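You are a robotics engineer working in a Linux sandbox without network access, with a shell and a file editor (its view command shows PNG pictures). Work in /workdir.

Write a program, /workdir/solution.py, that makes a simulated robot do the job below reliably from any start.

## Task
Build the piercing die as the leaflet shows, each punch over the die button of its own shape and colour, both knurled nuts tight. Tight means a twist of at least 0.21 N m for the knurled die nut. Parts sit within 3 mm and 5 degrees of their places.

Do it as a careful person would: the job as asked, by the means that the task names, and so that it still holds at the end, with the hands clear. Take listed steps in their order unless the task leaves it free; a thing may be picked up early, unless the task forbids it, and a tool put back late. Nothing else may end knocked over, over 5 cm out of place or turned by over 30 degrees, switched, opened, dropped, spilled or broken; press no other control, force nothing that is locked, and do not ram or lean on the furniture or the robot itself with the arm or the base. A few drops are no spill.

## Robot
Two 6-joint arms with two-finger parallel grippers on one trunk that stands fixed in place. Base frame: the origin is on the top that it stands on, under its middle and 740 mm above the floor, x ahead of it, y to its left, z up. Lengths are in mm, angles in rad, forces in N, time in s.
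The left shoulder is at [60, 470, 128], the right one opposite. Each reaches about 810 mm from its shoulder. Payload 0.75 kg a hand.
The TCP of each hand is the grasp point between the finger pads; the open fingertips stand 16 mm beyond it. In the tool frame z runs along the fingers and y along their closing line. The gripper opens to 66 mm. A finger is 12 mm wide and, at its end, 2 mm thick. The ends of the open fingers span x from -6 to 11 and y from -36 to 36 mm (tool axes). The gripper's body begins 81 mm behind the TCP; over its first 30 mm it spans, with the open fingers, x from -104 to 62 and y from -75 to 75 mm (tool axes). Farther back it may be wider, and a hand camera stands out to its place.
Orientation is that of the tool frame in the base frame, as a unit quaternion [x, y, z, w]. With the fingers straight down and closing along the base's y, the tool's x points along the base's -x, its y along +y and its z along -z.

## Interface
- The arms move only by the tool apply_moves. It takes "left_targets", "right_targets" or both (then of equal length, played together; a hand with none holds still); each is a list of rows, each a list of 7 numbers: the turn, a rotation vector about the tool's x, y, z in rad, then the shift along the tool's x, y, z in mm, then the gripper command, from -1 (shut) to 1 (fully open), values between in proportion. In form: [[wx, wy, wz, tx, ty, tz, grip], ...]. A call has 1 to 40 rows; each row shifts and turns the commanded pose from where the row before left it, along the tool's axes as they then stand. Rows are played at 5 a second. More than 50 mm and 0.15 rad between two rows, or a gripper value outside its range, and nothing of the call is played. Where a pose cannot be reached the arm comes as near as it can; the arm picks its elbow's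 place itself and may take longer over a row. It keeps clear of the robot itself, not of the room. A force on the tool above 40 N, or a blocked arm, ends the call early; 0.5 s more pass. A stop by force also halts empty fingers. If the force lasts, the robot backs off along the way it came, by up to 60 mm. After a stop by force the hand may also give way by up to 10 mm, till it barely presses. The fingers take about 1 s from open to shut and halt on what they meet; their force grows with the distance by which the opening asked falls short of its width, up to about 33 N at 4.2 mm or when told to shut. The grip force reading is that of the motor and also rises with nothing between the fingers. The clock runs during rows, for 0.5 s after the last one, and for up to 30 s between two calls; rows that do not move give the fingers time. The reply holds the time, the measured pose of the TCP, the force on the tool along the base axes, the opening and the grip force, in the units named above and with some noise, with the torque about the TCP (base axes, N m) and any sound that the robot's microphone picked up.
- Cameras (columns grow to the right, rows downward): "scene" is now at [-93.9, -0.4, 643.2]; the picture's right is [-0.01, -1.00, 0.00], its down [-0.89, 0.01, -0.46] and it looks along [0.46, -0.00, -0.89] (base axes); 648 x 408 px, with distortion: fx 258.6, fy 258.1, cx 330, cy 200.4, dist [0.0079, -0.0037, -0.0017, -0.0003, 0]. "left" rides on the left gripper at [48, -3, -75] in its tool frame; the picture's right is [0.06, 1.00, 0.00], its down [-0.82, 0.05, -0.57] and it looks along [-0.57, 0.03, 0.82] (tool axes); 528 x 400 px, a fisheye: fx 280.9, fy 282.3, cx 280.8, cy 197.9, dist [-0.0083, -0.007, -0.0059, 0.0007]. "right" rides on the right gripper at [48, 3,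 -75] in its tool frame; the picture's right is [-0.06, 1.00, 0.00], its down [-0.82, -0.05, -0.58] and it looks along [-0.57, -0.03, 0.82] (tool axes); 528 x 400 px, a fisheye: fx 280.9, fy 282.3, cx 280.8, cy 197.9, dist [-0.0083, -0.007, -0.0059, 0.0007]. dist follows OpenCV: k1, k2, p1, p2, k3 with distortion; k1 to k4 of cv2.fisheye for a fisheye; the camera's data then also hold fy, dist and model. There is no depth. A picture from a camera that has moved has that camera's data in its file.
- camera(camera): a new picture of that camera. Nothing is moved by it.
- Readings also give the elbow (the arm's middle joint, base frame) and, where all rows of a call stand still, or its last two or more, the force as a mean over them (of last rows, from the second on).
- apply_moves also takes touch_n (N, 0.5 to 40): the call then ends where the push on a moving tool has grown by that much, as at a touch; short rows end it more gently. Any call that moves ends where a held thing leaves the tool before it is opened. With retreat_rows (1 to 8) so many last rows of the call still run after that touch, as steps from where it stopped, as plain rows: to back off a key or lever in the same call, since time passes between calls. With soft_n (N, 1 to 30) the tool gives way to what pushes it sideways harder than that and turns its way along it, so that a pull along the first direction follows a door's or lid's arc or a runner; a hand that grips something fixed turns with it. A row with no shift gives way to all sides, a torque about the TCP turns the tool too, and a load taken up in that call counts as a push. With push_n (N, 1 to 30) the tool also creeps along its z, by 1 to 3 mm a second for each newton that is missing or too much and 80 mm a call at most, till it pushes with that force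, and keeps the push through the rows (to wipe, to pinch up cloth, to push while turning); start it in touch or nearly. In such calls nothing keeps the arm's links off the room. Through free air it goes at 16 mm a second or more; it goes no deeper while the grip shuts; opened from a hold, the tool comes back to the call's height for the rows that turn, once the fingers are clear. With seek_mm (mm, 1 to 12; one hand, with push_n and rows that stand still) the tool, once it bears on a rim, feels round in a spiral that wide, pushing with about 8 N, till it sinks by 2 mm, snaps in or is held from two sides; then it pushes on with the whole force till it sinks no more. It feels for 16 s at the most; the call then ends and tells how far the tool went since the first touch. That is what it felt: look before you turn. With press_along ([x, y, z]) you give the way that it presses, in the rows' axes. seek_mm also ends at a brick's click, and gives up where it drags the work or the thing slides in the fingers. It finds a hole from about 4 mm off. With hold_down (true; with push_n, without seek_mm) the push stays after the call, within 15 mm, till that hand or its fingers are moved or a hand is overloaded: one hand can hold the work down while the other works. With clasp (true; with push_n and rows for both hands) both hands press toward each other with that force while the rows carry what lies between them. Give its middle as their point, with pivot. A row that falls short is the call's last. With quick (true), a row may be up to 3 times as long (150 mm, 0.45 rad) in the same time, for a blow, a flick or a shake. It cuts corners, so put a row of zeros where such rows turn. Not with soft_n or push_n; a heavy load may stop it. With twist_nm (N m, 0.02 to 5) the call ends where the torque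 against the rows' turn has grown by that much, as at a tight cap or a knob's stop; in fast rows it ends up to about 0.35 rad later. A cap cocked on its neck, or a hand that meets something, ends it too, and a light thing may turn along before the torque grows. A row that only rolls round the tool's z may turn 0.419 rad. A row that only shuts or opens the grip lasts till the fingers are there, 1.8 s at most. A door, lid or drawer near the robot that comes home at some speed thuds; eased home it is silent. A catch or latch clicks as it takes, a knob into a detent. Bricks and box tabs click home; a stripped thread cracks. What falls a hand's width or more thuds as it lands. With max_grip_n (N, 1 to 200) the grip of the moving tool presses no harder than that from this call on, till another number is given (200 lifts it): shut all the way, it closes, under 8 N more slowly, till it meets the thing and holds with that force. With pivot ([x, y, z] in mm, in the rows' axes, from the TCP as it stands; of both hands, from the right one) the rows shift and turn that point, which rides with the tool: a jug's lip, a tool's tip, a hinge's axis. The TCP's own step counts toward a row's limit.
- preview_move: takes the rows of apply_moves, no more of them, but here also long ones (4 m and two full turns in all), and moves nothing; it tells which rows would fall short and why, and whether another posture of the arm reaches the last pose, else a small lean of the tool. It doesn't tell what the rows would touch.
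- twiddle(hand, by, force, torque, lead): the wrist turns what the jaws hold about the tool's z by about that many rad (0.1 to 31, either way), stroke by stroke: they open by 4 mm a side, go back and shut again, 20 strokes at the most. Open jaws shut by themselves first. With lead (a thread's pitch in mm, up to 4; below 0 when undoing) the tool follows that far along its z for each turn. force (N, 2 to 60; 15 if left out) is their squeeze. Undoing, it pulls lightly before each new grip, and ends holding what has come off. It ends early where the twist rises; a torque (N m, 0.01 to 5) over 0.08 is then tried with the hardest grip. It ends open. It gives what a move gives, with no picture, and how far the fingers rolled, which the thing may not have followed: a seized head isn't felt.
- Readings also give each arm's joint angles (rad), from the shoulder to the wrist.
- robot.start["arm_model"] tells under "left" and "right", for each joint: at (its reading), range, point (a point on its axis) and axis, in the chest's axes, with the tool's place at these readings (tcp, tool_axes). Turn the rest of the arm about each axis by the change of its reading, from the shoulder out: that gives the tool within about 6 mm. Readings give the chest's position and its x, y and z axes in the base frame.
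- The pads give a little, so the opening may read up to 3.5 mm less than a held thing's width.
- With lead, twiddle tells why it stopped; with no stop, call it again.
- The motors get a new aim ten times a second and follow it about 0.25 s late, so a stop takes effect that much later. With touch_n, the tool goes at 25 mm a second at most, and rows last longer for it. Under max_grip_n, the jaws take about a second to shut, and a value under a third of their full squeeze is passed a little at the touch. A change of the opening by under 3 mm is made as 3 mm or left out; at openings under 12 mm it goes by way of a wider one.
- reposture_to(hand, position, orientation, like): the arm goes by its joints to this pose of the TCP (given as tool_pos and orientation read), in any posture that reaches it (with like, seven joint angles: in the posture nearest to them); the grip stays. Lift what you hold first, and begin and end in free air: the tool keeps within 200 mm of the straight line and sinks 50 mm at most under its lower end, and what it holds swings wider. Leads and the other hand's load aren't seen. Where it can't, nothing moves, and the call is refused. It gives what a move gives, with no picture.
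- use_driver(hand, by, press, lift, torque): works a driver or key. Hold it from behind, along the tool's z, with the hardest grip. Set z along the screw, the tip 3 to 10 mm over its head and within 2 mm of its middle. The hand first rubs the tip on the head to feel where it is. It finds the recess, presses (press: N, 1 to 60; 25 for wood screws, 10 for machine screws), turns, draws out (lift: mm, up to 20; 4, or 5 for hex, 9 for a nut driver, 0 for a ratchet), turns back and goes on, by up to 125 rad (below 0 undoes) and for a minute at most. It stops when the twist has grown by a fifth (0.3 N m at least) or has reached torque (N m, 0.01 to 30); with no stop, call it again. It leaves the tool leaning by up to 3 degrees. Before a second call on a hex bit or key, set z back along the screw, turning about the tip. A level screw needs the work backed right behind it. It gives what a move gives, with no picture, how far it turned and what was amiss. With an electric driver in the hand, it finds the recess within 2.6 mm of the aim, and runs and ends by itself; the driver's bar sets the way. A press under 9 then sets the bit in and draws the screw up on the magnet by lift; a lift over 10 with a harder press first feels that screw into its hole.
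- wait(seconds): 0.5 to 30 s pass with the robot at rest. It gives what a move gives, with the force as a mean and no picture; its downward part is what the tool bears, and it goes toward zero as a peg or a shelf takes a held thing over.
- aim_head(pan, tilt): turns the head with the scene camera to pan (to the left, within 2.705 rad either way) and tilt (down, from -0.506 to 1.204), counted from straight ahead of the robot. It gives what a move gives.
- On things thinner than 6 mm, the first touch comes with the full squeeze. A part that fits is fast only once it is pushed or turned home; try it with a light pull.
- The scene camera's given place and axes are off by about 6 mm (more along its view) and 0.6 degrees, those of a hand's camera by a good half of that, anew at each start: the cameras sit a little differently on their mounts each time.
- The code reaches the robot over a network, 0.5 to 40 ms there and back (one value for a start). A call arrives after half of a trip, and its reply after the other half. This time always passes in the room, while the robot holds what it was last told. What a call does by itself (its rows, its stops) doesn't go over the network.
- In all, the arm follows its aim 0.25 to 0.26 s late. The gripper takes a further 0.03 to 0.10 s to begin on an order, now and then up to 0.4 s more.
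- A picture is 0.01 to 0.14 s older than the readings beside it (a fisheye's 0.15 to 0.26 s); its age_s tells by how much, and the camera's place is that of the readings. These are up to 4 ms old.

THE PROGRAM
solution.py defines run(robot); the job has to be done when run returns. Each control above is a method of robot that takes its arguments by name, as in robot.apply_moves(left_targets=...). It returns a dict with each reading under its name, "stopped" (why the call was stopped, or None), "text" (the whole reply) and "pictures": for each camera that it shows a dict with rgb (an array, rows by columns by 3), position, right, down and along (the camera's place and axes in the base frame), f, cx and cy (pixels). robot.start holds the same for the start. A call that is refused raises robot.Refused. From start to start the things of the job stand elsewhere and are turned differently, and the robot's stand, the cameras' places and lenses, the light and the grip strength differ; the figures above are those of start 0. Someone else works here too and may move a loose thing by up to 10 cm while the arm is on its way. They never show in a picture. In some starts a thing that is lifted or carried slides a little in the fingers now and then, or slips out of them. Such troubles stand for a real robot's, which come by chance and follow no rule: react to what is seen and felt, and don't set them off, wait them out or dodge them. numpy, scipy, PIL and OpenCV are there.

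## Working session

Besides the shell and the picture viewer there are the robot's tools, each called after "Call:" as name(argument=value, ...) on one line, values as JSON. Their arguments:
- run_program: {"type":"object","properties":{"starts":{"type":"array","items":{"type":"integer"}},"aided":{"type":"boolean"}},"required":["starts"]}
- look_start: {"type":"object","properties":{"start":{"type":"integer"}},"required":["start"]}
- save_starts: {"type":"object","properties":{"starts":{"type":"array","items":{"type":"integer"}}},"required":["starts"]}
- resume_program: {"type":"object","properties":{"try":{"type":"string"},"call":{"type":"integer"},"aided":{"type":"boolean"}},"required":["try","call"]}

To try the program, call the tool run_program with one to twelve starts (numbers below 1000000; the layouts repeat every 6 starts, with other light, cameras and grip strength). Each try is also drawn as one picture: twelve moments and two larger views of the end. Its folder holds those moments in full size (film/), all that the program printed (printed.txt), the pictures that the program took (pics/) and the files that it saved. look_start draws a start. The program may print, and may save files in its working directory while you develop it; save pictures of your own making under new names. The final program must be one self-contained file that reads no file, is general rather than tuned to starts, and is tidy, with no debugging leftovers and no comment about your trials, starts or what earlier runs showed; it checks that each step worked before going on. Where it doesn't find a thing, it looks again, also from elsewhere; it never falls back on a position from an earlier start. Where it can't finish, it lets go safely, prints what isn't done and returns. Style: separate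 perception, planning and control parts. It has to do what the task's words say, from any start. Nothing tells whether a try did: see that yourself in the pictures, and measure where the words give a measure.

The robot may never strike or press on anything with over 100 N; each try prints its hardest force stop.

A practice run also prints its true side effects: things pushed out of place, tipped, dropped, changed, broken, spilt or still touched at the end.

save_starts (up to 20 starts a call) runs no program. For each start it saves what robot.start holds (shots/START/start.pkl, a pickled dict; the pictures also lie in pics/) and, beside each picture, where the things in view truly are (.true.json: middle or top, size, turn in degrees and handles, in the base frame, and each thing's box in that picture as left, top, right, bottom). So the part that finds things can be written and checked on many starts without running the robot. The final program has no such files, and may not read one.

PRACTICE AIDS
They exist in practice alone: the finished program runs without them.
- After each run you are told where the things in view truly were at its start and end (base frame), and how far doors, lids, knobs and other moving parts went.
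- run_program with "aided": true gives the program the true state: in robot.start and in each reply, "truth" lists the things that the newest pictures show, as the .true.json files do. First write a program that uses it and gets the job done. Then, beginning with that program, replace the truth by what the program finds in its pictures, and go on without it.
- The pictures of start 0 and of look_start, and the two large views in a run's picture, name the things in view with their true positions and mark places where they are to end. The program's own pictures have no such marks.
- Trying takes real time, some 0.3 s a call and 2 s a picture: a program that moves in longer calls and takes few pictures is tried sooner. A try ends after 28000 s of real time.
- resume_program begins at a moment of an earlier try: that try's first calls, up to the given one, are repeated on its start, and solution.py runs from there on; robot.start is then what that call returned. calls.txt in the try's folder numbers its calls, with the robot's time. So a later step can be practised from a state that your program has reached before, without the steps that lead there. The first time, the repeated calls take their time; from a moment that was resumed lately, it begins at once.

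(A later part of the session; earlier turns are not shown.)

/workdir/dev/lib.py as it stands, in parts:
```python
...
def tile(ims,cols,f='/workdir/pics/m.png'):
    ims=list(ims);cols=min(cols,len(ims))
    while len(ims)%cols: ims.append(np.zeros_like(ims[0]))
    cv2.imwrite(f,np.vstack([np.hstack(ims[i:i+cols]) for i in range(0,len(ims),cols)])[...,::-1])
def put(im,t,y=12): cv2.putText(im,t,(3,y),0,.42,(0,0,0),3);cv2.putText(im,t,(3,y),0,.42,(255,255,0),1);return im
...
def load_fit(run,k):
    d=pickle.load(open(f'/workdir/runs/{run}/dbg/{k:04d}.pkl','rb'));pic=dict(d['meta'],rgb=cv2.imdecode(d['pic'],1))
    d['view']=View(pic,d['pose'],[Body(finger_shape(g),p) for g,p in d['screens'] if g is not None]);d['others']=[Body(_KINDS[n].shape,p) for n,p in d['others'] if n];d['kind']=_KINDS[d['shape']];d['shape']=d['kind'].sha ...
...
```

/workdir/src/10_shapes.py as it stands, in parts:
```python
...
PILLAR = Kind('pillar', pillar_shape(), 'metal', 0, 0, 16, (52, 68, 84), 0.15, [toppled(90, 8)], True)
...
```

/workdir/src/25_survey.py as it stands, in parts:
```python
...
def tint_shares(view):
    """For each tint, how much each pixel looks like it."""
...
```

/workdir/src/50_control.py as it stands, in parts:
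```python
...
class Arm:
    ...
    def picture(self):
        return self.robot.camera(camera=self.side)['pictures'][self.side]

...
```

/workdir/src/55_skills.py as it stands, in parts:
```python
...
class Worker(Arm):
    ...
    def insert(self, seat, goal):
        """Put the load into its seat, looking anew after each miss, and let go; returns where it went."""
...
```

```bash
cd /workdir && cat src/35_world.py
```

```text
# ==================================================== what is known of the table

STOCK = [seat.kind for seats in STEPS for seat in seats]
RACKED = [PILLAR, PILLAR, *PUNCHES.values()]
POOR_FIT, GOOD_FIT, SURE_FIT = 0.35, 0.45, 0.5


def kept_level(old, new, point):
    """The old pose, slid and turned on its support until a point of the thing is in line with the new pose's."""
    start, end = carry(old, point), carry(new, point)
    return planar(*end[:2], heading(new @ invert(old))) @ shift(*-start[:2]) @ old


class Thing:
    """A part, and what is known of its place.  A lost one keeps the pose where it was last known to be."""

    def __init__(self, kind, pose, lost=False):
        self.kind, self.pose, self.lost = kind, pose, lost
        self.seat = None
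        self.seen_by = None
        self.shunned = []

    def lose(self, why):
        """Count the thing as lost; returns the setback to raise."""
        self.lost, self.seat, self.seen_by = True, None, None
        return Setback(f'the {self.kind.name} {why}')

    @property
    def body(self):
        return Body(self.kind.shape, self.pose)

    @property
    def middle(self):
        return carry(self.pose, self.kind.shape.middle)

    @property
    def upright(self):
        return tilt(self.pose) < 0.3


class World:
    """The die, the rack and the parts.  The die, as the head first saw it, is the reference for all."""

    def __init__(self, shoulders):
        self.robot = Body(robot_shape(shoulders), np.eye(4))
        self.die = self.rack = None
        self.things = []
        self.tightenings = list(TIGHTENINGS)
        self.table_top = self.watch = None
        self.pin_scores = np.zeros(2)

    def bodies(self, *without):
        fixed = [self.robot, Body(BASE.shape, self.die), Body(RACK.shape, self.rack)] if self.things else [self.robot]
        return fixed + [thing.body for thing in self.things if thing not in without and not thing.lost]

    def near(self, pose, *without):
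        return [body for body in self.bodies(*without)[1:] if distance(body.pose, pose) < 190]

    def vacant(self, seats):
        return [seat for seat in seats if not any(thing.seat is seat for thing in self.things)]

    def loose(self, kind):
        return [thing for thing in self.things if thing.kind is kind and not thing.seat]

    def undone(self):
        unfitted = [f'fitting the {seat.kind.name}' for seats in STEPS for seat in self.vacant(seats)]
        return unfitted + ['tightening the nuts'] * bool(self.tightenings)

    def has_entered(self, thing, seat):
        """Whether a thing is so far into a seat that it need not be taken up again."""
        x, y, z = (thing.pose - self.die @ seat.place)[:3, 3]
        return thing.upright and np.hypot(x, y) < 4 and z < seat.release + 3

    def berth(self, thing):
        """The free socket of the rack or seat of the die that a thing is in or over, in the base frame; or None."""
        berths = [seat._replace(place=self.die @ seat.place) for seats in STEPS for seat in self.vacant(seats)]
        berths += [Seat(kind, self.rack @ socket, RACK.shape.height - socket[2, 3], doubt=4)
                   for kind, socket in product(RACKED, RACK_SOCKETS)
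                   if all(distance(body.pose, self.rack @ socket) > 14 for body in self.bodies(thing)[3:])]
        return next((berth for berth in berths if berth.kind is thing.kind and thing.upright
                     and np.linalg.norm((berth.place - thing.pose)[:2, 3]) < 14), None)

    def depth_of(self, thing):
        """How far a thing has to be drawn straight up before it is free."""
        berth = self.berth(thing)
        return max(0.0, berth.place[2, 3] + berth.entry - thing.pose[2, 3]) if berth else 0.0

    def survey(self, view):
        """Find everything in a picture from the head; a part that does not show counts as lost."""
        survey = Survey(view, [self.robot])
        finds = survey.share_out([BASE]) + survey.share_out([RACK, STRIPPER, PLATE, SHOE])
        places = {find.kind.name: find.pose for find in finds}
        if BASE.name not in places or RACK.name not in places:
            raise Setback('the die and the rack are not both in view')
        self.die, self.rack = places[BASE.name], survey.centred(places[RACK.name])
        finds += survey.rack_contents(self.rack, RACKED)
        finds += survey.share_out([SPRING, SPRING, NUT, NUT, *BUTTONS.values()])
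        self.table_top = survey.table_top([find.pose for find in finds])
        self.things = [Thing(kind, self.die, lost=True) for kind in STOCK]
        for find in finds:
            for thing in [thing for thing in self.things if thing.lost and thing.kind is find.kind][:1]:
                thing.pose, thing.lost = find.pose, False
        self.watch = Watch(view, self.bodies()[3:])

    def recount(self, view):
        """Count those things on the table as lost that the head no longer sees in their places."""
        survey = Survey(view)
        for thing in self.things:
            on_table = not (thing.seat or thing.lost or self.berth(thing))
            if on_table and survey.misses(thing.kind, thing.pose, self.bodies(thing)):
                trace('RECOUNT', thing.kind.name)  #dev
                thing.lose('has been moved')

    def supports(self, thing):
        """The flat things near a small one that it may have fallen on."""
        slabs = [Thing(BASE, self.die), Thing(RACK, self.rack), *(other for other in self.things if other.kind.long and not other.lost)]
        return [slab for slab in slabs if thing.kind.falls
                and (np.abs(carry(invert(slab.pose), thing.middle)) < slab.kind.shape.bounds[1] + (70, 70, 300)).all()]

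    def search(self, view, thing, wary):
        """Where in a view a lost thing might stand or lie, the likeliest first.

        If wary, only places count where the head has seen a change or can't see.
        """
        bodies, finds = self.bodies(), self.search_berth(view, thing)
        for support in [None, *self.supports(thing)]:
            survey = Survey(view, bodies, support)
            if wary and np.allclose(view.pose, self.watch.view.pose, atol=1):
                survey.open *= self.watch.suspect
            for find in survey.candidates(thing.kind, [np.eye(4), *thing.kind.falls], 2 if support else 3):
                core = carry(find.pose, thing.kind.shape.core)
                belief = 1 - (blocked(bodies, 1e5 * UP, core) | wary & self.watch.denies(core, bodies)).mean()
                if belief > 0.65:
                    finds.append(find._replace(merit=find.merit * belief ** 3 * (0.7 if support else 1)))
        finds.sort(key=lambda find: -find.merit)
        trace('search', thing.kind.name, *(f'{f.middle.round()} t{tilt(f.pose) / DEG:.0f} m{f.merit:.2f} q{f.quality:.2f};' for f in finds[:4]))  #dev
        if finds: trace_fit('search ' + thing.kind.name, view, thing.kind.shape, thing.pose, Fit(finds[0].pose, finds[0].quality, 0, 0, 0), self.near(finds[0].pose))  #dev
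        return finds

    def search_berth(self, view, thing):
        """A find of a lost thing in the berth that it was last at, as a list of one or none."""
        berth = self.berth(thing)
        if not berth:
            return []
        shape, place = thing.kind.shape, planar(*berth.place[:2, 3], heading(thing.pose), berth.place[2, 3])
        heights = [(0, 0.3), *((height, 3) for height in np.arange(4, berth.entry + 8, 8))]
        fit = simplest([locate(view, shape, shift(z=height) @ place, spread(berth.doubt, doubt, 0.02, 0.03), self.near(place))
                        for height, doubt in heights])
        trace_fit('berth ' + thing.kind.name, view, thing.kind.shape, place, fit, self.near(place))  #dev
        x, y, z = carry(fit.pose, shape.middle) - carry(place, shape.middle)
        find = Find(thing.kind, shift(x, y, max(0, z)) @ place, 0.6 * fit.quality, fit.quality + SURE_FIT - GOOD_FIT)
        return [find] if fit.quality > GOOD_FIT and fit.count > 20 else []

    def take_find(self, thing, pose):
        """Count a lost thing as found at pose.  How a standing punch is turned hardly shows, so that is kept."""
        if thing.kind.keyed and thing.upright and tilt(pose) < 0.3:
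            pose = planar(*pose[:2, 3], heading(thing.pose), pose[2, 3])
        thing.pose, thing.lost = pose, False

    def sight_die(self, arm, picture):
        """Teach an arm where it truly is, from a picture that shows the die."""
        view, tool = arm.view(picture), arm.pose
        others = self.near(self.die)[1:]
        fit = locate(view, BASE.shape, self.die, arm.calibration.doubt(arm.joints, self.die), others)
        trace_fit('die', view, BASE.shape, self.die, fit, others)  #dev
        if fit.quality < GOOD_FIT or fit.count < 40:
            return None
        arm.calibration.learn(arm.joints, self.die @ invert(fit.pose) @ tool, self.die, fit.information)
        arm.carry_load()
        return fit

    def weigh_pins(self, view):
        """Gather evidence on which of the die's long sides the pins are."""
        for k, die in enumerate((self.die, self.die @ turn(z=np.pi))):
            fit = align(view, BASE.shape, die, die, die, spread(0.3, 0.3, 0.001, 0.001), reaches=(2,))
            self.pin_scores[k] += np.sum(fit.scores.get('pin', 0))

    def orient_die(self):
        trace('pins', self.pin_scores)  #dev
        if self.pin_scores[1] > self.pin_scores[0]:
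            self.die, self.pin_scores = self.die @ turn(z=np.pi), self.pin_scores[::-1]

    def examine(self, arm, picture, thing):
        """Find a resting thing near where it is believed to be; returns its pose as the arm reckons it, or None."""
        kind, view, pivot = thing.kind, arm.view(picture), frame(position=thing.middle)
        size = np.ptp(carry(thing.pose, kind.shape.corners), axis=0)[:2].max()
        may_turn = bool(kind.closings) if abs(thing.pose[2, 2]) > 0.9 else True
        spins = [0.0]
        if thing.seen_by == arm.side:
            doubt = spread(1.5, 0, 0, min(0.04, 2 / size) * may_turn)
        else:
            doubt = spread(5, 0, 0, min(0.12, 8 / size) * may_turn)
            if kind.closings and thing.upright:
                spins = {1: [0.0, np.pi], 4: [0.0, -np.pi / 6, np.pi / 6]}.get(kind.turns, spins)
        covariance, others = doubt + arm.calibration.doubt(arm.joints, pivot), self.near(thing.pose, thing)
        fits = [locate(view, kind.shape, thing.pose @ turn(z=spin), covariance, others, pivot) for spin in spins]
        fit = max(fits, key=lambda fit: fit.quality + label_score(fit, 'pin', 'round', 'cross'))
        trace_fit(kind.name, view, kind.shape, thing.pose, fit, others)  #dev
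        if fit.quality < GOOD_FIT:
            return None
        thing.pose, thing.seen_by = kept_level(thing.pose, fit.pose, kind.shape.middle), arm.side
        return fit.pose

    def examine_load(self, arm, picture, fresh=False):
        """Find how the held thing sits in the fingers; returns whether it shows there.

        One picture tells depth poorly, so the simplest account that fits is taken: the thing
        has stayed, or slid straight down, or also swung about the closing line, or also turned.
        """
        thing, view, tool = arm.load, arm.view(picture), arm.pose
        kind, others = thing.kind, self.near(thing.pose, thing)
        pads = carry(tool, (TIP_X, 0, TIP_Z - 4))
        pivot = planar(*pads[:2], heading(tool), pads[2])

        def account(around, across, down, swing, yaw=0.008 if kind.closings else 0.001):
            deviations = np.array([across, 0.5, down, 0.002, swing, yaw])
            return locate(view, kind.shape, around, np.diag(deviations ** 2), others, pivot)

        fits = [account(thing.pose, 0.8 if fresh else 0.03, 0.01, 0.001),
                account(thing.pose, 0.01, 9 if kind.tall else 3, 0.001)]
        fits.append(account(simplest(fits).pose, 0.15, 3, 0.06))
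        if kind.keyed and thing.upright and not fresh:
            fits.append(account(simplest(fits).pose, 0.15, 1.5, 0.03, 0.15))
        if simplest(fits).quality < SURE_FIT:
            wide = account(thing.pose, 3, 7, 0.2)
            fits.append(wide._replace(quality=wide.quality - 0.04))
        fit = simplest(fits, 0.14 if fresh else 0.09)
        trace('  load', ['stayed', 'SLID', 'SWUNG', 'WIDE', 'WIDE'][[f is fit for f in fits].index(True)], [round(f.quality, 2) for f in fits], (to_twist(invert(pivot) @ fit.pose @ invert(thing.pose) @ pivot) / (1, 1, 1, DEG, DEG, DEG)).round(1))  #dev
        trace_fit('held ' + kind.name, view, kind.shape, thing.pose, fit, others)  #dev
        if fit.quality > POOR_FIT:
            arm.held = invert(tool) @ fit.pose
            arm.carry_load()
        return fit.quality > POOR_FIT

    def is_home(self, view, thing):
        """Whether a thing shows at its pose, and not clearly better higher up or askew."""
        kind, others = thing.kind, self.near(self.die, thing)
        home, free = (locate(view, kind.shape, thing.pose, spread(0.6, up, lean, 0.03 * bool(kind.turns)), others)
                      for up, lean in ((0.3, 0.003), (4, 0.03)))
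        trace_fit('seated ' + kind.name, view, kind.shape, thing.pose, home, others)  #dev
        trace_fit('free ' + kind.name, view, kind.shape, thing.pose, free, others)  #dev
        astray = (free.pose - thing.pose)[2, 3] > 3 or tilt(free.pose) > 4 * DEG
        return free.quality > POOR_FIT and (not astray or home.quality > free.quality - 0.12)

    def play(self, view, seat):
        """How far the parts that guide a seat's part lie from their places, as a motion of the seat."""
        leading = PILLAR if seat.kind in (SPRING, PLATE) else PLATE
        guides = [thing for thing in self.things if thing.seat and thing.kind is leading
                  and (seat.kind is not SPRING or distance(thing.seat.place, seat.place) < 40)]
        twists = []
        for guide in guides:
            doubt = spread(0.2, 0.05, 0.008, 0) if leading is PILLAR else spread(0.8, 0.1, 0.001, 0.005)
            place = self.die @ guide.seat.place
            fit = locate(view, leading.shape, place, doubt, self.near(self.die, guide))
            trace_fit('guide ' + leading.name, view, leading.shape, place, fit, self.near(self.die, guide))  #dev
            found = kept_level(place, fit.pose, (0, 0, leading.shape.height))
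            if fit.quality > GOOD_FIT and distance(found, place) < 2.3:
                guide.pose = guide.pose @ from_twist(to_twist(invert(guide.pose) @ found) * fit.count / (fit.count + 40))
            twists.append([*(guide.pose - place)[:3, 3], 0, 0, heading(guide.pose @ invert(place)) * (leading is PLATE)])
        return about(frame(position=self.die[:3, 3]), np.mean(twists, 0)) if twists else np.eye(4)
```

```bash
cd /workdir && cat src/25_survey.py; cat dev/t_search.py
```

```text
# A tint is a stretch in (log red/green, log blue/green), both counted from the table's colour.
TINTS = {'table': ((0.02, 0.01), (-0.3, -0.1)), 'grey': ((0.11, 0.11), (0.2, 0.16)),
         'cream': ((0.16, 0.03), (0.25, -0.05)), 'red': ((0.6, 0.03), (1.5, 0.0)),
         'bronze': ((0.45, -0.19), (0.8, -0.42)), 'yellow': ((0.14, -0.16), (0.36, -0.6)),
         'blue': ((-0.04, 0.19), (-0.22, 0.65))}
CELL = 2.5
GRID = np.stack(np.meshgrid(np.arange(-220, 520, CELL), np.arange(-620, 620, CELL), [0.0], indexing='ij'), -1)[:, :, 0]
WORKTOP = (GRID[..., 0] > -110) & (GRID[..., 0] < 440) & (np.abs(GRID[..., 1]) < 470)


def cells(points):
    """Row and column of GRID under each point."""
    return (np.asarray(points)[..., :2] - GRID[0, 0, :2]) / CELL


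def paint(canvas, corners, value):
    """Fill the convex outline round some (column, row) points."""
    outline = cv2.convexHull(np.round(np.clip(corners, -2000, 2000) * 16).astype(np.int32))
    cv2.fillConvexPoly(canvas, outline, float(value), shift=4)


def disc(radius):
    return cv2.getStructuringElement(cv2.MORPH_ELLIPSE, (2 * int(radius) + 1,) * 2)


def silhouette(view, bodies):
    mask = np.zeros(view.image.shape[:2], np.float32)
    eye = invert(view.pose)
    for shape, pose in bodies:
        for solid in shape.solids:
            corners = carry(pose, solid.corners)
            corners = corners[carry(eye, corners)[:, 2] > 5]
            if len(corners) > 2:
                paint(mask, view.project(corners), 1)
    return mask


@lru_cache(maxsize=1)
def tint_shares(view):
    """For each tint, how much each pixel looks like it."""
    levels = np.log(cv2.GaussianBlur(view.image, (0, 0), 0.7) + 10)
    features = np.dstack([levels[..., 0] - levels[..., 1], levels[..., 2] - levels[..., 1], levels.mean(2)])
    greenish = (features[..., 0] + features[..., 1] < -0.06) & (features[..., 2] > 4.0)
    table = GRID[WORKTOP][::23]
    at = np.round(view.project(table[view.shows(table)])).astype(int)
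    at = at[greenish[at[:, 1], at[:, 0]]]
    features -= np.median(features[at[:, 1], at[:, 0]], 0) if len(at) > 20 else (-0.15, -0.11, 4.9)
    gaps = []
    for pale, deep in np.array(list(TINTS.values()), np.float32):
        offset, run = features[..., :2] - pale, deep - pale
        gaps.append(((offset - np.clip(offset @ run / (run @ run), 0, 1)[..., None] * run) ** 2).sum(2))
    odds = np.exp((np.min(gaps, 0) - gaps) / (2 * 0.045 ** 2))
    shares = dict(zip(TINTS, odds / odds.sum(0)))

    # Sheen bleaches the table: grow it into whatever differs only gradually from it.
    bare = np.float32(shares['table'] ** 4)
    for _ in range(6):
        around = cv2.GaussianBlur(features * bare[..., None], (0, 0), 7) / (cv2.GaussianBlur(bare, (0, 0), 7)[..., None] + 1e-6)
        alike = np.exp(-0.5 * (((features - around) / np.float32((0.045, 0.045, 0.13))) ** 2).sum(2) ** 2)
        bare = np.float32(np.maximum(shares['table'] ** 4, alike))
    glare = np.clip((view.image.min(2) - 225) / 20, 0, 1)
    thing = np.maximum((1 - shares['table']) * (1 - alike), glare)
    brighter = np.clip((features - around)[..., 2] / 0.3 + 0.4, 0, 1)
    shares['metal'] = np.maximum(shares['grey'] + shares['cream'], glare)
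    shares['light'] = shares['metal'] * np.clip(brighter + 0.4, 0, 1)
    shares['dark'] = shares['grey'] * (1 - 0.7 * brighter) * (1 - glare)
    shares['blue'] = shares['blue'] + 0.2 * shares['grey']
    shares['yellow'] = np.maximum(shares['yellow'] + 0.3 * shares['cream'], 0.5 * glare)
    shares['cream'] = np.maximum(shares['cream'] + 0.3 * shares['grey'], 0.5 * glare)
    return {'thing': thing, **{tint: share * thing for tint, share in shares.items()}}


class Find(namedtuple('Find', 'kind pose merit quality', defaults=(0.0,))):
    @property
    def middle(self):
        return carry(self.pose, self.kind.shape.middle)


class Watch:
    """Tells from the head's pictures where something may have come to lie since the first of them."""

    def __init__(self, view, movable):
        self.view, self.first = view, self._levels(view)
        self.covered = self.suspect = silhouette(view, movable)

    @staticmethod
    def _levels(view):
        return cv2.GaussianBlur(np.log(view.image + 10), (0, 0), 0.8)

    def update(self, view):
        change = self._levels(view) - self.first
        changed = np.linalg.norm(change - np.median(change, (0, 1)), axis=2) > 0.15
        self.suspect = cv2.dilate(np.maximum(np.float32(changed), self.covered), disc(2))

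    def denies(self, points, others):
        """Which of these points are in plain view with nothing new at them."""
        columns, rows = np.float32(self.view.project(points)).T[:, None]
        return self.view.shows(points, others) & (cv2.remap(self.suspect, columns, rows, cv2.INTER_NEAREST)[0] == 0)


class Survey:
    """Finds things on the table, or on top of a support, in one picture: blots of their tint, then their edges."""

    def __init__(self, view, known=(), support=None):
        self.view = view
        self.shares = dict(tint_shares(view))
        self.known = list(known)
        self.open = np.float32(view.covers(np.indices(view.image.shape[1::-1]).T, 0))
        self._pixels = {}
        self.ground, self.level = WORKTOP, 0.0
        if support:
            slab = carry(support.pose, support.kind.shape.solids[0].corners)
            self.ground, self.level = np.zeros(WORKTOP.shape, np.uint8), slab[:, 2].max() + BEVEL
            paint(self.ground, cells(slab)[:, ::-1], 1)
            self.shares['thing'] = self.shares['thing'] * np.maximum(1 - 2 * self.shares[support.kind.tint], 0)
        self.explain([body for body in (*known, *view.screens) if not support or body.pose is not support.pose])

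    def explain(self, bodies):
        self.open *= 1 - cv2.dilate(silhouette(self.view, bodies), disc(1))

    def _flat(self, tint, z):
        if z not in self._pixels:
            self._pixels[z] = self.view.project(GRID + z * UP).astype(np.float32)
        pixels = self._pixels[z]
        return cv2.remap(self.shares[tint] * self.open, pixels, None, cv2.INTER_LINEAR)

    def blots(self, kind, rest, count):
        """The likeliest poses of a kind that lies as in rest, by tint and footprint."""
        corners = carry(rest, kind.shape.corners if kind.falls else kind.shape.solids[0].corners)
        shift_to_middle = shift(*-carry(rest, kind.shape.middle) * (1, 1, 0))
        rest, corners = shift_to_middle @ rest, carry(shift_to_middle, corners)
        heights = [round(z) for z in self.level + np.linspace(0.15, 0.9, 3) * corners[:, 2].max()]
        inside = np.mean([self._flat(kind.tint, z) + 0.3 * self._flat('thing', z) for z in heights], 0) / 1.3 * self.ground
        outside = np.min([self._flat('thing', z) for z in heights], 0)
        reach = int(np.hypot(corners[:, 0], corners[:, 1]).max() / CELL) + 5
        period = np.pi / 2 if kind.turns == 4 and tilt(rest) < 0.1 else np.pi
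        yaws = [0.0] if kind.turns == 0 and abs(rest[2, 2]) > 0.9 else np.arange(0, period, min(0.27, 4 / reach))
        best, best_yaw = np.full(GRID.shape[:2], -1.0), np.zeros(GRID.shape[:2])
        for yaw in yaws:
            stamp = np.zeros((2 * reach + 1,) * 2, np.float32)
            paint(stamp, carry(planar(0, 0, yaw), corners)[:, 1::-1] / CELL + reach, 1)
            border = cv2.dilate(stamp, disc(4)) - cv2.dilate(stamp, disc(1))
            score = cv2.filter2D(inside, -1, stamp / stamp.sum()) - 0.8 * cv2.filter2D(outside, -1, border / border.sum())
            best_yaw[score > best] = yaw
            best = np.maximum(best, score)
        finds = []
        while len(finds) < count and best.max() > 0.15:
            cell = np.unravel_index(best.argmax(), best.shape)
            finds.append(Find(kind, planar(*GRID[cell][:2], best_yaw[cell], self.level) @ rest, float(best[cell])))
            cv2.circle(best, (int(cell[1]), int(cell[0])), max(10, reach // 2), -1, -1)
        return finds

    def candidates(self, kind, rests=(np.eye(4),), count=3):
        """Blots that have been fitted to the edges, the best first."""
        finds, uneven = [], (1.2, 0.04) if self.level else (0, 0)
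        for rest in rests:
            for blot in self.blots(kind, rest, count):
                level = frame(position=carry(blot.pose, kind.shape.middle))
                size = np.ptp(kind.shape.corners, axis=0).max()
                for half_turn in (0, np.pi) if kind.turns == 1 or abs(rest[2, 2]) < 0.9 else (0,):
                    start = about(level, (0, 0, 0, 0, 0, half_turn)) @ blot.pose
                    fit = locate(self.view, kind.shape, start, spread(2.5, *uneven, min(0.15, 5 / size)), self.known, level)
                    merit = blot.merit * fit.quality * (1 if rest[2, 2] > 0.9 else 0.88)
                    finds.append(Find(kind, fit.pose, merit, fit.quality * (fit.count > 20)))
        return sorted(finds, key=lambda find: -find.merit)

    def share_out(self, kinds):
        """One find for each of these kinds that shows, the surest first, no two on one spot."""
        pool = {kind.name: self.candidates(kind, count=5 if kind.width < 30 and kind.width else 2) for kind in kinds}
        finds, wanted = [], [kind.name for kind in kinds]
        for find in sorted((find for finds in pool.values() for find in finds), key=lambda find: -find.merit):
            free = all(distance(find.pose, other.pose) > 18 for other in finds)
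            if find.kind.name in wanted and free and find.merit > 0.08:
                finds.append(find)
                wanted.remove(find.kind.name)
        self.explain([Body(find.kind.shape, find.pose) for find in finds])
        return finds

    def table_top(self, places):
        """The cells of GRID, among and round these places, that show table or things already explained."""
        among = np.zeros(GRID.shape[:2], np.uint8)
        paint(among, cells([np.zeros(3), *(pose[:3, 3] for pose in places)])[:, ::-1], 1)
        return (cv2.dilate(among, disc(70 / CELL)) > 0) & (cv2.blur(self._flat('thing', 0), (7, 7)) < 0.4)

    def misses(self, kind, pose, others):
        """Whether the place of a thing is in plain view and does not have its tint."""
        place = silhouette(self.view, [Body(kind.shape, pose)]) * (1 - silhouette(self.view, others))
        return place.sum() > 60 and np.average(self.shares[kind.tint], weights=place) < 0.26

    def _top_share(self, kind, pose):
        """How much the place where a standing thing would have its top looks like its tint."""
        top = carry(pose, np.c_[polygon(0.8 * kind.width, 8), np.full(8, kind.shape.height)])
        return cv2.remap(self.shares[kind.tint], np.float32([self.view.project(top)]), None, cv2.INTER_LINEAR).mean()

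    def centred(self, rack):
        """The rack's pose, slid along until its sockets are under the punches; its own ends may be hidden."""
        return max((rack @ shift(x) for x in range(-18, 19)), key=lambda pose: sum(
            max(self._top_share(kind, pose @ socket) for socket in RACK_SOCKETS) for kind in PUNCHES.values()))

    def rack_contents(self, rack, kinds):
        """Which of these kinds stands in which of the rack's sockets."""
        def find_at(kind, place):
            fit = locate(self.view, kind.shape, place, spread(1.5, 0, 0, 0), [Body(RACK.shape, rack)])
            return Find(kind, place, fit.quality * (0.3 + self._top_share(kind, fit.pose)))

        table = [[find_at(kind, rack @ socket) for socket in RACK_SOCKETS] for kind in kinds]
        order = max(permutations(range(len(RACK_SOCKETS)), len(kinds)),
                    key=lambda order: sum(row[k].merit for row, k in zip(table, order)))
        finds = [row[k] for row, k in zip(table, order)]
        self.explain([Body(RACK.shape, rack), *(Body(find.kind.shape, find.pose) for find in finds)])
        return finds
"""replay the searches of a run: python3 dev/t_search.py RUN [first fit, last fit]"""
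import sys,os,re,glob;sys.path.insert(0,'/workdir/dev')
from lib import *
run=sys.argv[1];lo,hi=(int(sys.argv[2]),int(sys.argv[3])) if len(sys.argv)>2 else (0,9999)
cks=sorted(int(f.split('_')[-1][:-4]) for f in glob.glob(f'/workdir/runs/{run}/ck_*.pkl'));done=set();ims=[]
for l in open(f'/workdir/runs/{run}/log.txt'):
    if ' TRUE ' in l: true=l.strip()[:110]
    m=re.match(r'(\d+) fit#(\d+) (search|berth) ([a-z ]+?) \d',l)
    if not m or not lo<=int(m[2])<=hi or m[1] in done: continue
    done.add(m[1]);job=load_job(run,max(c for c in cks if c<int(m[1])));W=job.world;d=load_fit(run,int(m[2]))
    ts=[t for t in W.things if t.kind.name==m[4] and not t.seat];t=next((t for t in ts if t.lost),ts[0]);t.lost=True
    t0=time.time();fs=W.search(d['view'],t,False)
    print(m[1],m[2],m[4],'scene' if d['view'].image.shape[1]>600 else 'hand ',len(W.supports(t)),f'{time.time()-t0:.0f}s',*(f'{f.middle.round()} t{tilt(f.pose)/DEG:.0f} m{f.merit:.2f} q{f.quality:.2f};' for f in fs[:3]),flush=True)
    if fs: ims.append(put(crop(d['view'],Body(t.kind.shape,fs[0].pose),W.near(fs[0].pose),200,25),f'{m[2]} m{fs[0].merit:.2f} q{fs[0].quality:.2f}'))
if ims: tile(ims,8)
```

```bash
cd /workdir && cat dev/lib.py; cat dev/fits2.py; grep -n "fit#\(50\|51\|61\|62\|98\|99\|100\) " runs/027_start21/log.txt | cut -c1-120
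```

```text
"""dev helper: loads all src modules into one namespace"""
import glob as _g, pickle, sys, time
for _f in sorted(_g.glob('/workdir/src/*.py')): exec(compile(open(_f).read(),_f,'exec'))
exec(open('/workdir/dev/hooks.py').read());RESUME=STOP_AT=None
np.set_printoptions(precision=2,suppress=True,linewidth=200)
def overlay(view,bodies,s=2,others=()):
    im=cv2.resize(view.picture['rgb'],None,fx=s,fy=s,interpolation=cv2.INTER_CUBIC)
    for b in bodies:
        seen=view.edges_of(b[0],b[1],[o for o in [*bodies,*others] if o is not b])
        for u in seen.pixels: cv2.circle(im,tuple(np.round(((u+.5)*s-.5)*8).astype(int)),6,(255,0,255),-1,cv2.LINE_AA,3)
    return im
def crop(view,body,others=(),size=260,margin=12,extra=()):
    lo,hi=body[0].bounds;c=np.array([[x,y,z] for x in(lo[0],hi[0]) for y in(lo[1],hi[1]) for z in(lo[2],hi[2])])
    uv=np.clip(view.project(carry(body[1],c)),0,(527,399) if view.image.shape[1]==528 else (647,407));m=(uv.min(0)+uv.max(0))/2;r=(uv.max(0)-uv.min(0)).max()/2+margin;s=size/(2*r)
    im=cv2.warpAffine(view.picture['rgb'],np.array([[s,0,size/2-s*m[0]],[0,s,size/2-s*m[1]]]),(size,size),flags=cv2.INTER_CUBIC)
    for b,col in [(body,(255,0,255))]+[(e,(0,255,255)) for e in extra]:
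        for u in view.edges_of(b[0],b[1],[o for o in (*others,body) if o is not b and o[1] is not b[1]]).pixels: cv2.circle(im,tuple(np.round(((u-m)*s+size/2)*8).astype(int)),6,col,-1,cv2.LINE_AA,3)
    return im
def tile(ims,cols,f='/workdir/pics/m.png'):
    ims=list(ims);cols=min(cols,len(ims))
    while len(ims)%cols: ims.append(np.zeros_like(ims[0]))
    cv2.imwrite(f,np.vstack([np.hstack(ims[i:i+cols]) for i in range(0,len(ims),cols)])[...,::-1])
def put(im,t,y=12): cv2.putText(im,t,(3,y),0,.42,(0,0,0),3);cv2.putText(im,t,(3,y),0,.42,(255,255,0),1);return im
def rtool(r,h): return frame(quaternion_rotation(r[h+'_orientation']),r[h+'_tool_pos'])
def show(M): return np.r_[M[:3,3],np.degrees(vector_of(M[:3,:3]))].round(2)

def load_fit(run,k):
    d=pickle.load(open(f'/workdir/runs/{run}/dbg/{k:04d}.pkl','rb'));pic=dict(d['meta'],rgb=cv2.imdecode(d['pic'],1))
    d['view']=View(pic,d['pose'],[Body(finger_shape(g),p) for g,p in d['screens'] if g is not None]);d['others']=[Body(_KINDS[n].shape,p) for n,p in d['others'] if n];d['kind']=_KINDS[d['shape']];d['shape']=d['kind'].shape;return d
def load_job(run,n):
    import lib;return _U(open(f'/workdir/runs/{run}/ck_{n}.pkl','rb')).load()
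"""python3 dev/fits2.py size cols RUN:k,k RUN:k ... -> pics/m.png  (full uncropped-scale window round the thing; prefix r = raw)"""
import sys;sys.path.insert(0,'/workdir/dev')
from lib import *
size=int(sys.argv[1]);ims=[]
for a in sys.argv[3:]:
    run,ks=a.split(':');run=run if '_' in run else '018_start'+run
    for k in ks.split(','):
        d=load_fit(run,int(k));ims.append(put(crop(d['view'],Body(d['shape'],d['fit']),d['others'],size,25),f"{run[-1]}:{k} {d['tag']} {d['q']:.2f}"))
tile(ims,int(sys.argv[2]))
114:281 fit#50 die 0.78 336 [-0.1 -0.2  0.3 -0.1 -0.   0.1]
116:281 fit#51 search pillar 0.56 0 [  38.5   12.7  -35.2   -9.7  138.9 -103.5]
131:296 fit#61 search pillar 0.71 0 [ -34.3  -46.9  -67.3  -13.4 -146.1   99.2]
132:299 fit#62 die 0.92 257 [-0.3 -0.5  0.2  0.   0.   0.1]
191:379 fit#98 search pillar 0.61 0 [ 213.1 -330.7  -67.3  -18.2  139.2  -93.5]
192:384 fit#99 die 0.0 0 [0. 0. 0. 0. 0. 0.]
194:384 fit#100 search pillar 0.68 0 [ 228.6 -388.9  -67.3 -111.3  -14.5   13.3]
```

```bash
cd /workdir && cat > /tmp/v.py <<'E'
import sys;sys.path.insert(0,'/workdir/dev')
from lib import *
ims=[]
for k in (51,61,100):
    d=load_fit('027_start21',k);v=d['view'];sh=tint_shares(v)
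    ims.append(put(v.picture['rgb'].copy(),str(k)))
    for t in ('thing',PILLAR.tint): ims.append(put(np.uint8(np.dstack([np.clip(sh[t],0,1)*255]*3)).copy(),t))
tile(ims,3)
E
python3 /tmp/v.py; grep -n "Kind(" src/10_shapes.py | cut -c1-200
```

```text
290:class Kind(namedtuple('Kind', 'name shape tint turns closings width tips mass falls reversible',
306:BASE = Kind('die base', base_shape(), 'light', 1, 0)
307:RACK = Kind('rack', rack_shape(), 'cream', 2, 0)
308:PILLAR = Kind('pillar', pillar_shape(), 'metal', 0, 0, 16, (52, 68, 84), 0.15, [toppled(90, 8)], True)
309:STRIPPER = Kind('stripper', stripper_shape(), 'bronze', 1, 2, 42, (2,), 0.2)
310:SPRING = Kind('spring', spring_shape(), 'red', 0, 0, 27, (27,), 0.05, [toppled(90, 13.5)], True)
311:PLATE = Kind('punch plate', punch_plate_shape(), 'light', 1, 2, 40, (2.2,), 0.3)
312:SHOE = Kind('top shoe', shoe_shape(), 'blue', 2, 2, 40, (2.2,), 0.3)
313:NUT = Kind('nut', nut_shape(), 'dark', 0, 0, 27.5, (4,), 0.04, [toppled(90, 13.8), toppled(180, 19)])
317:BUTTONS = {name: Kind(name + ' button', button_shape(name), tint, 4, 4, 24, (8.5,), 0.05, [toppled(90, 12)], True)
319:PUNCHES = {name: Kind(name + ' punch', punch_shape(name), tint, 0 if name == 'round' else 4, 0, 22, (42,), 0.05,
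```

View /workdir/pics/m.png

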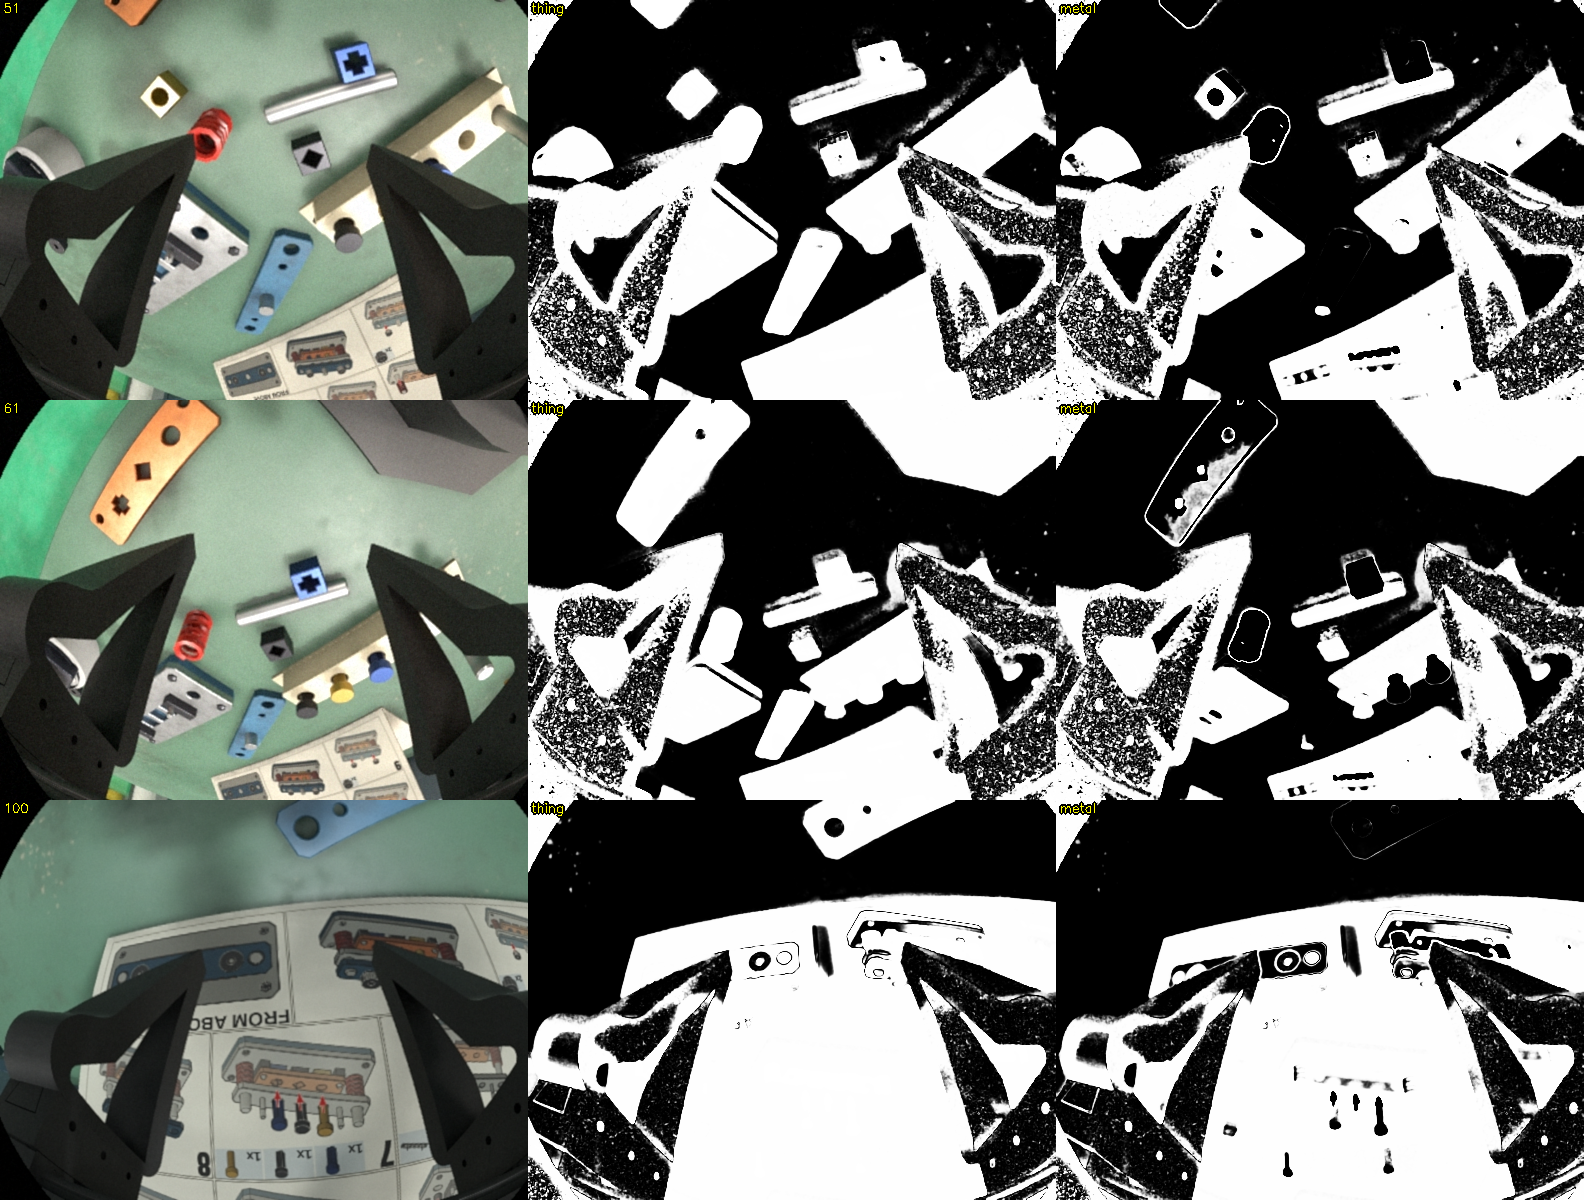

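```bash
cd /workdir && for f in runs/*/log.txt; do n=$(grep -c "fit#[0-9]* search" $f); if [ $n -gt 0 ]; then echo "$f $n $(grep -c ' TRUE ' $f) $(grep -o 'fit#[0-9]* search [a-z ]*' $f | sed 's/fit#[0-9]* search //' | uniq -c | tr -s ' ' | tr '\n' ',')"; fi; done; cat dev/x_dropall.py
```

```text
runs/020_start6/log.txt 23 0  23 cross punch ,
runs/021_start11/log.txt 6 0  6 nut ,
runs/023_start12/log.txt 29 8  29 pillar ,
runs/023_start14/log.txt 1 6  1 pillar ,
runs/024_start13/log.txt 38 13  3 pillar , 4 spring , 2 round punch , 11 diamond punch , 6 cross punch , 2 round button , 2 diamond button , 2 cross button , 4 nut , 2 stripper ,
runs/024_start15/log.txt 37 13  9 pillar , 4 spring , 2 round punch , 2 diamond punch , 2 cross punch , 2 round button , 2 diamond button , 2 cross button , 10 nut , 2 stripper ,
runs/025_start18/log.txt 2 0  2 stripper ,
runs/026_start19/log.txt 193 8  2 round button , 2 cross button , 189 punch plate ,
runs/026_start21/log.txt 10 6  2 round button , 2 diamond button , 2 cross button , 2 spring , 2 round punch ,
runs/026_start22/log.txt 21 11  2 stripper , 6 spring , 1 punch plate , 12 top shoe ,
runs/026_start23/log.txt 2 6  2 cross punch ,
runs/027_start21/log.txt 51 13  6 top shoe , 2 stripper , 2 cross button , 33 pillar , 4 diamond punch , 4 spring ,
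runs/027_start22/log.txt 266 7  98 top shoe , 2 stripper , 33 top shoe , 2 cross button , 28 top shoe , 2 pillar , 34 top shoe , 2 diamond punch , 33 top shoe , 2 spring , 30 top shoe ,
_RNG=np.random.default_rng(int.from_bytes(_os.urandom(2),'big'))
_follow=Arm.follow;_ARM=[False]
def _follow2(self,poses):
    t=self.load
    if _ARM[0] and t:
        _ARM[0]=False;k=int(_RNG.integers(3,9))
        _follow(self,poses[:k])
        trace('SABOTAGE',t.kind.name,k,show(t.pose))
        self.robot.apply_moves(**{self.side+'_targets':[[0,0,0,0,0,0,min(1,2*(self.gap+6)/66-1)]]*3})
        self._play([self.aim]*3)
    _follow(self,poses)
Arm.follow=_follow2
def _key(kind): return {'pillar':'die pillar','spring':'pillar spring','nut':'nut','stripper':'stripper','punch plate':'punch plate','top shoe':'shoe'}.get(kind.name) or kind.name.replace(' b',' die b').replace(' p',' piercing p')
def _run(robot):
    job=Job(robot);job.prepare();W=job.world
    order=[t for t in W.things if t.kind.name not in ('punch plate','top shoe')]
    order.sort(key=lambda t:(not t.kind.tall,t.kind.long))
    for t in order:
        seat=next(s for s in _SEATS if s.kind is t.kind)
        try:
            if t.lost: job.find(t)
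            leg=job.fetch(t,seat);a=job.arms[leg.side];_ARM[0]=True
            a.travel(a.bearing(shift(z=seat.entry+22)@leg.goal))
        except Setback as s:
            trace('SETBACK',s);_ARM[0]=False;job.get_clear()
        if not t.lost: continue
        job.scene()
        trace('TRUE',[(x['centre'],x['yaw'],x['tilt']) for x in _SPY[0].truth or () if _key(t.kind) in x['name']],'die',show(W.die))
        checkpoint(job,'find '+t.kind.name)
        _g=SEARCH_GRID;globals()['SEARCH_GRID']=_g[:0]
        try:
            job.find(t);trace('FOUND',t.kind.name,t.middle.round(),round(tilt(t.pose)/DEG),round(np.degrees(np.arctan2(t.pose[1,2],t.pose[0,2]))))
        except Setback as s: trace('NOTFOUND',s);t.pose=shift(900,0,0);t.lost=False
        checkpoint(job,'found '+t.kind.name)
```

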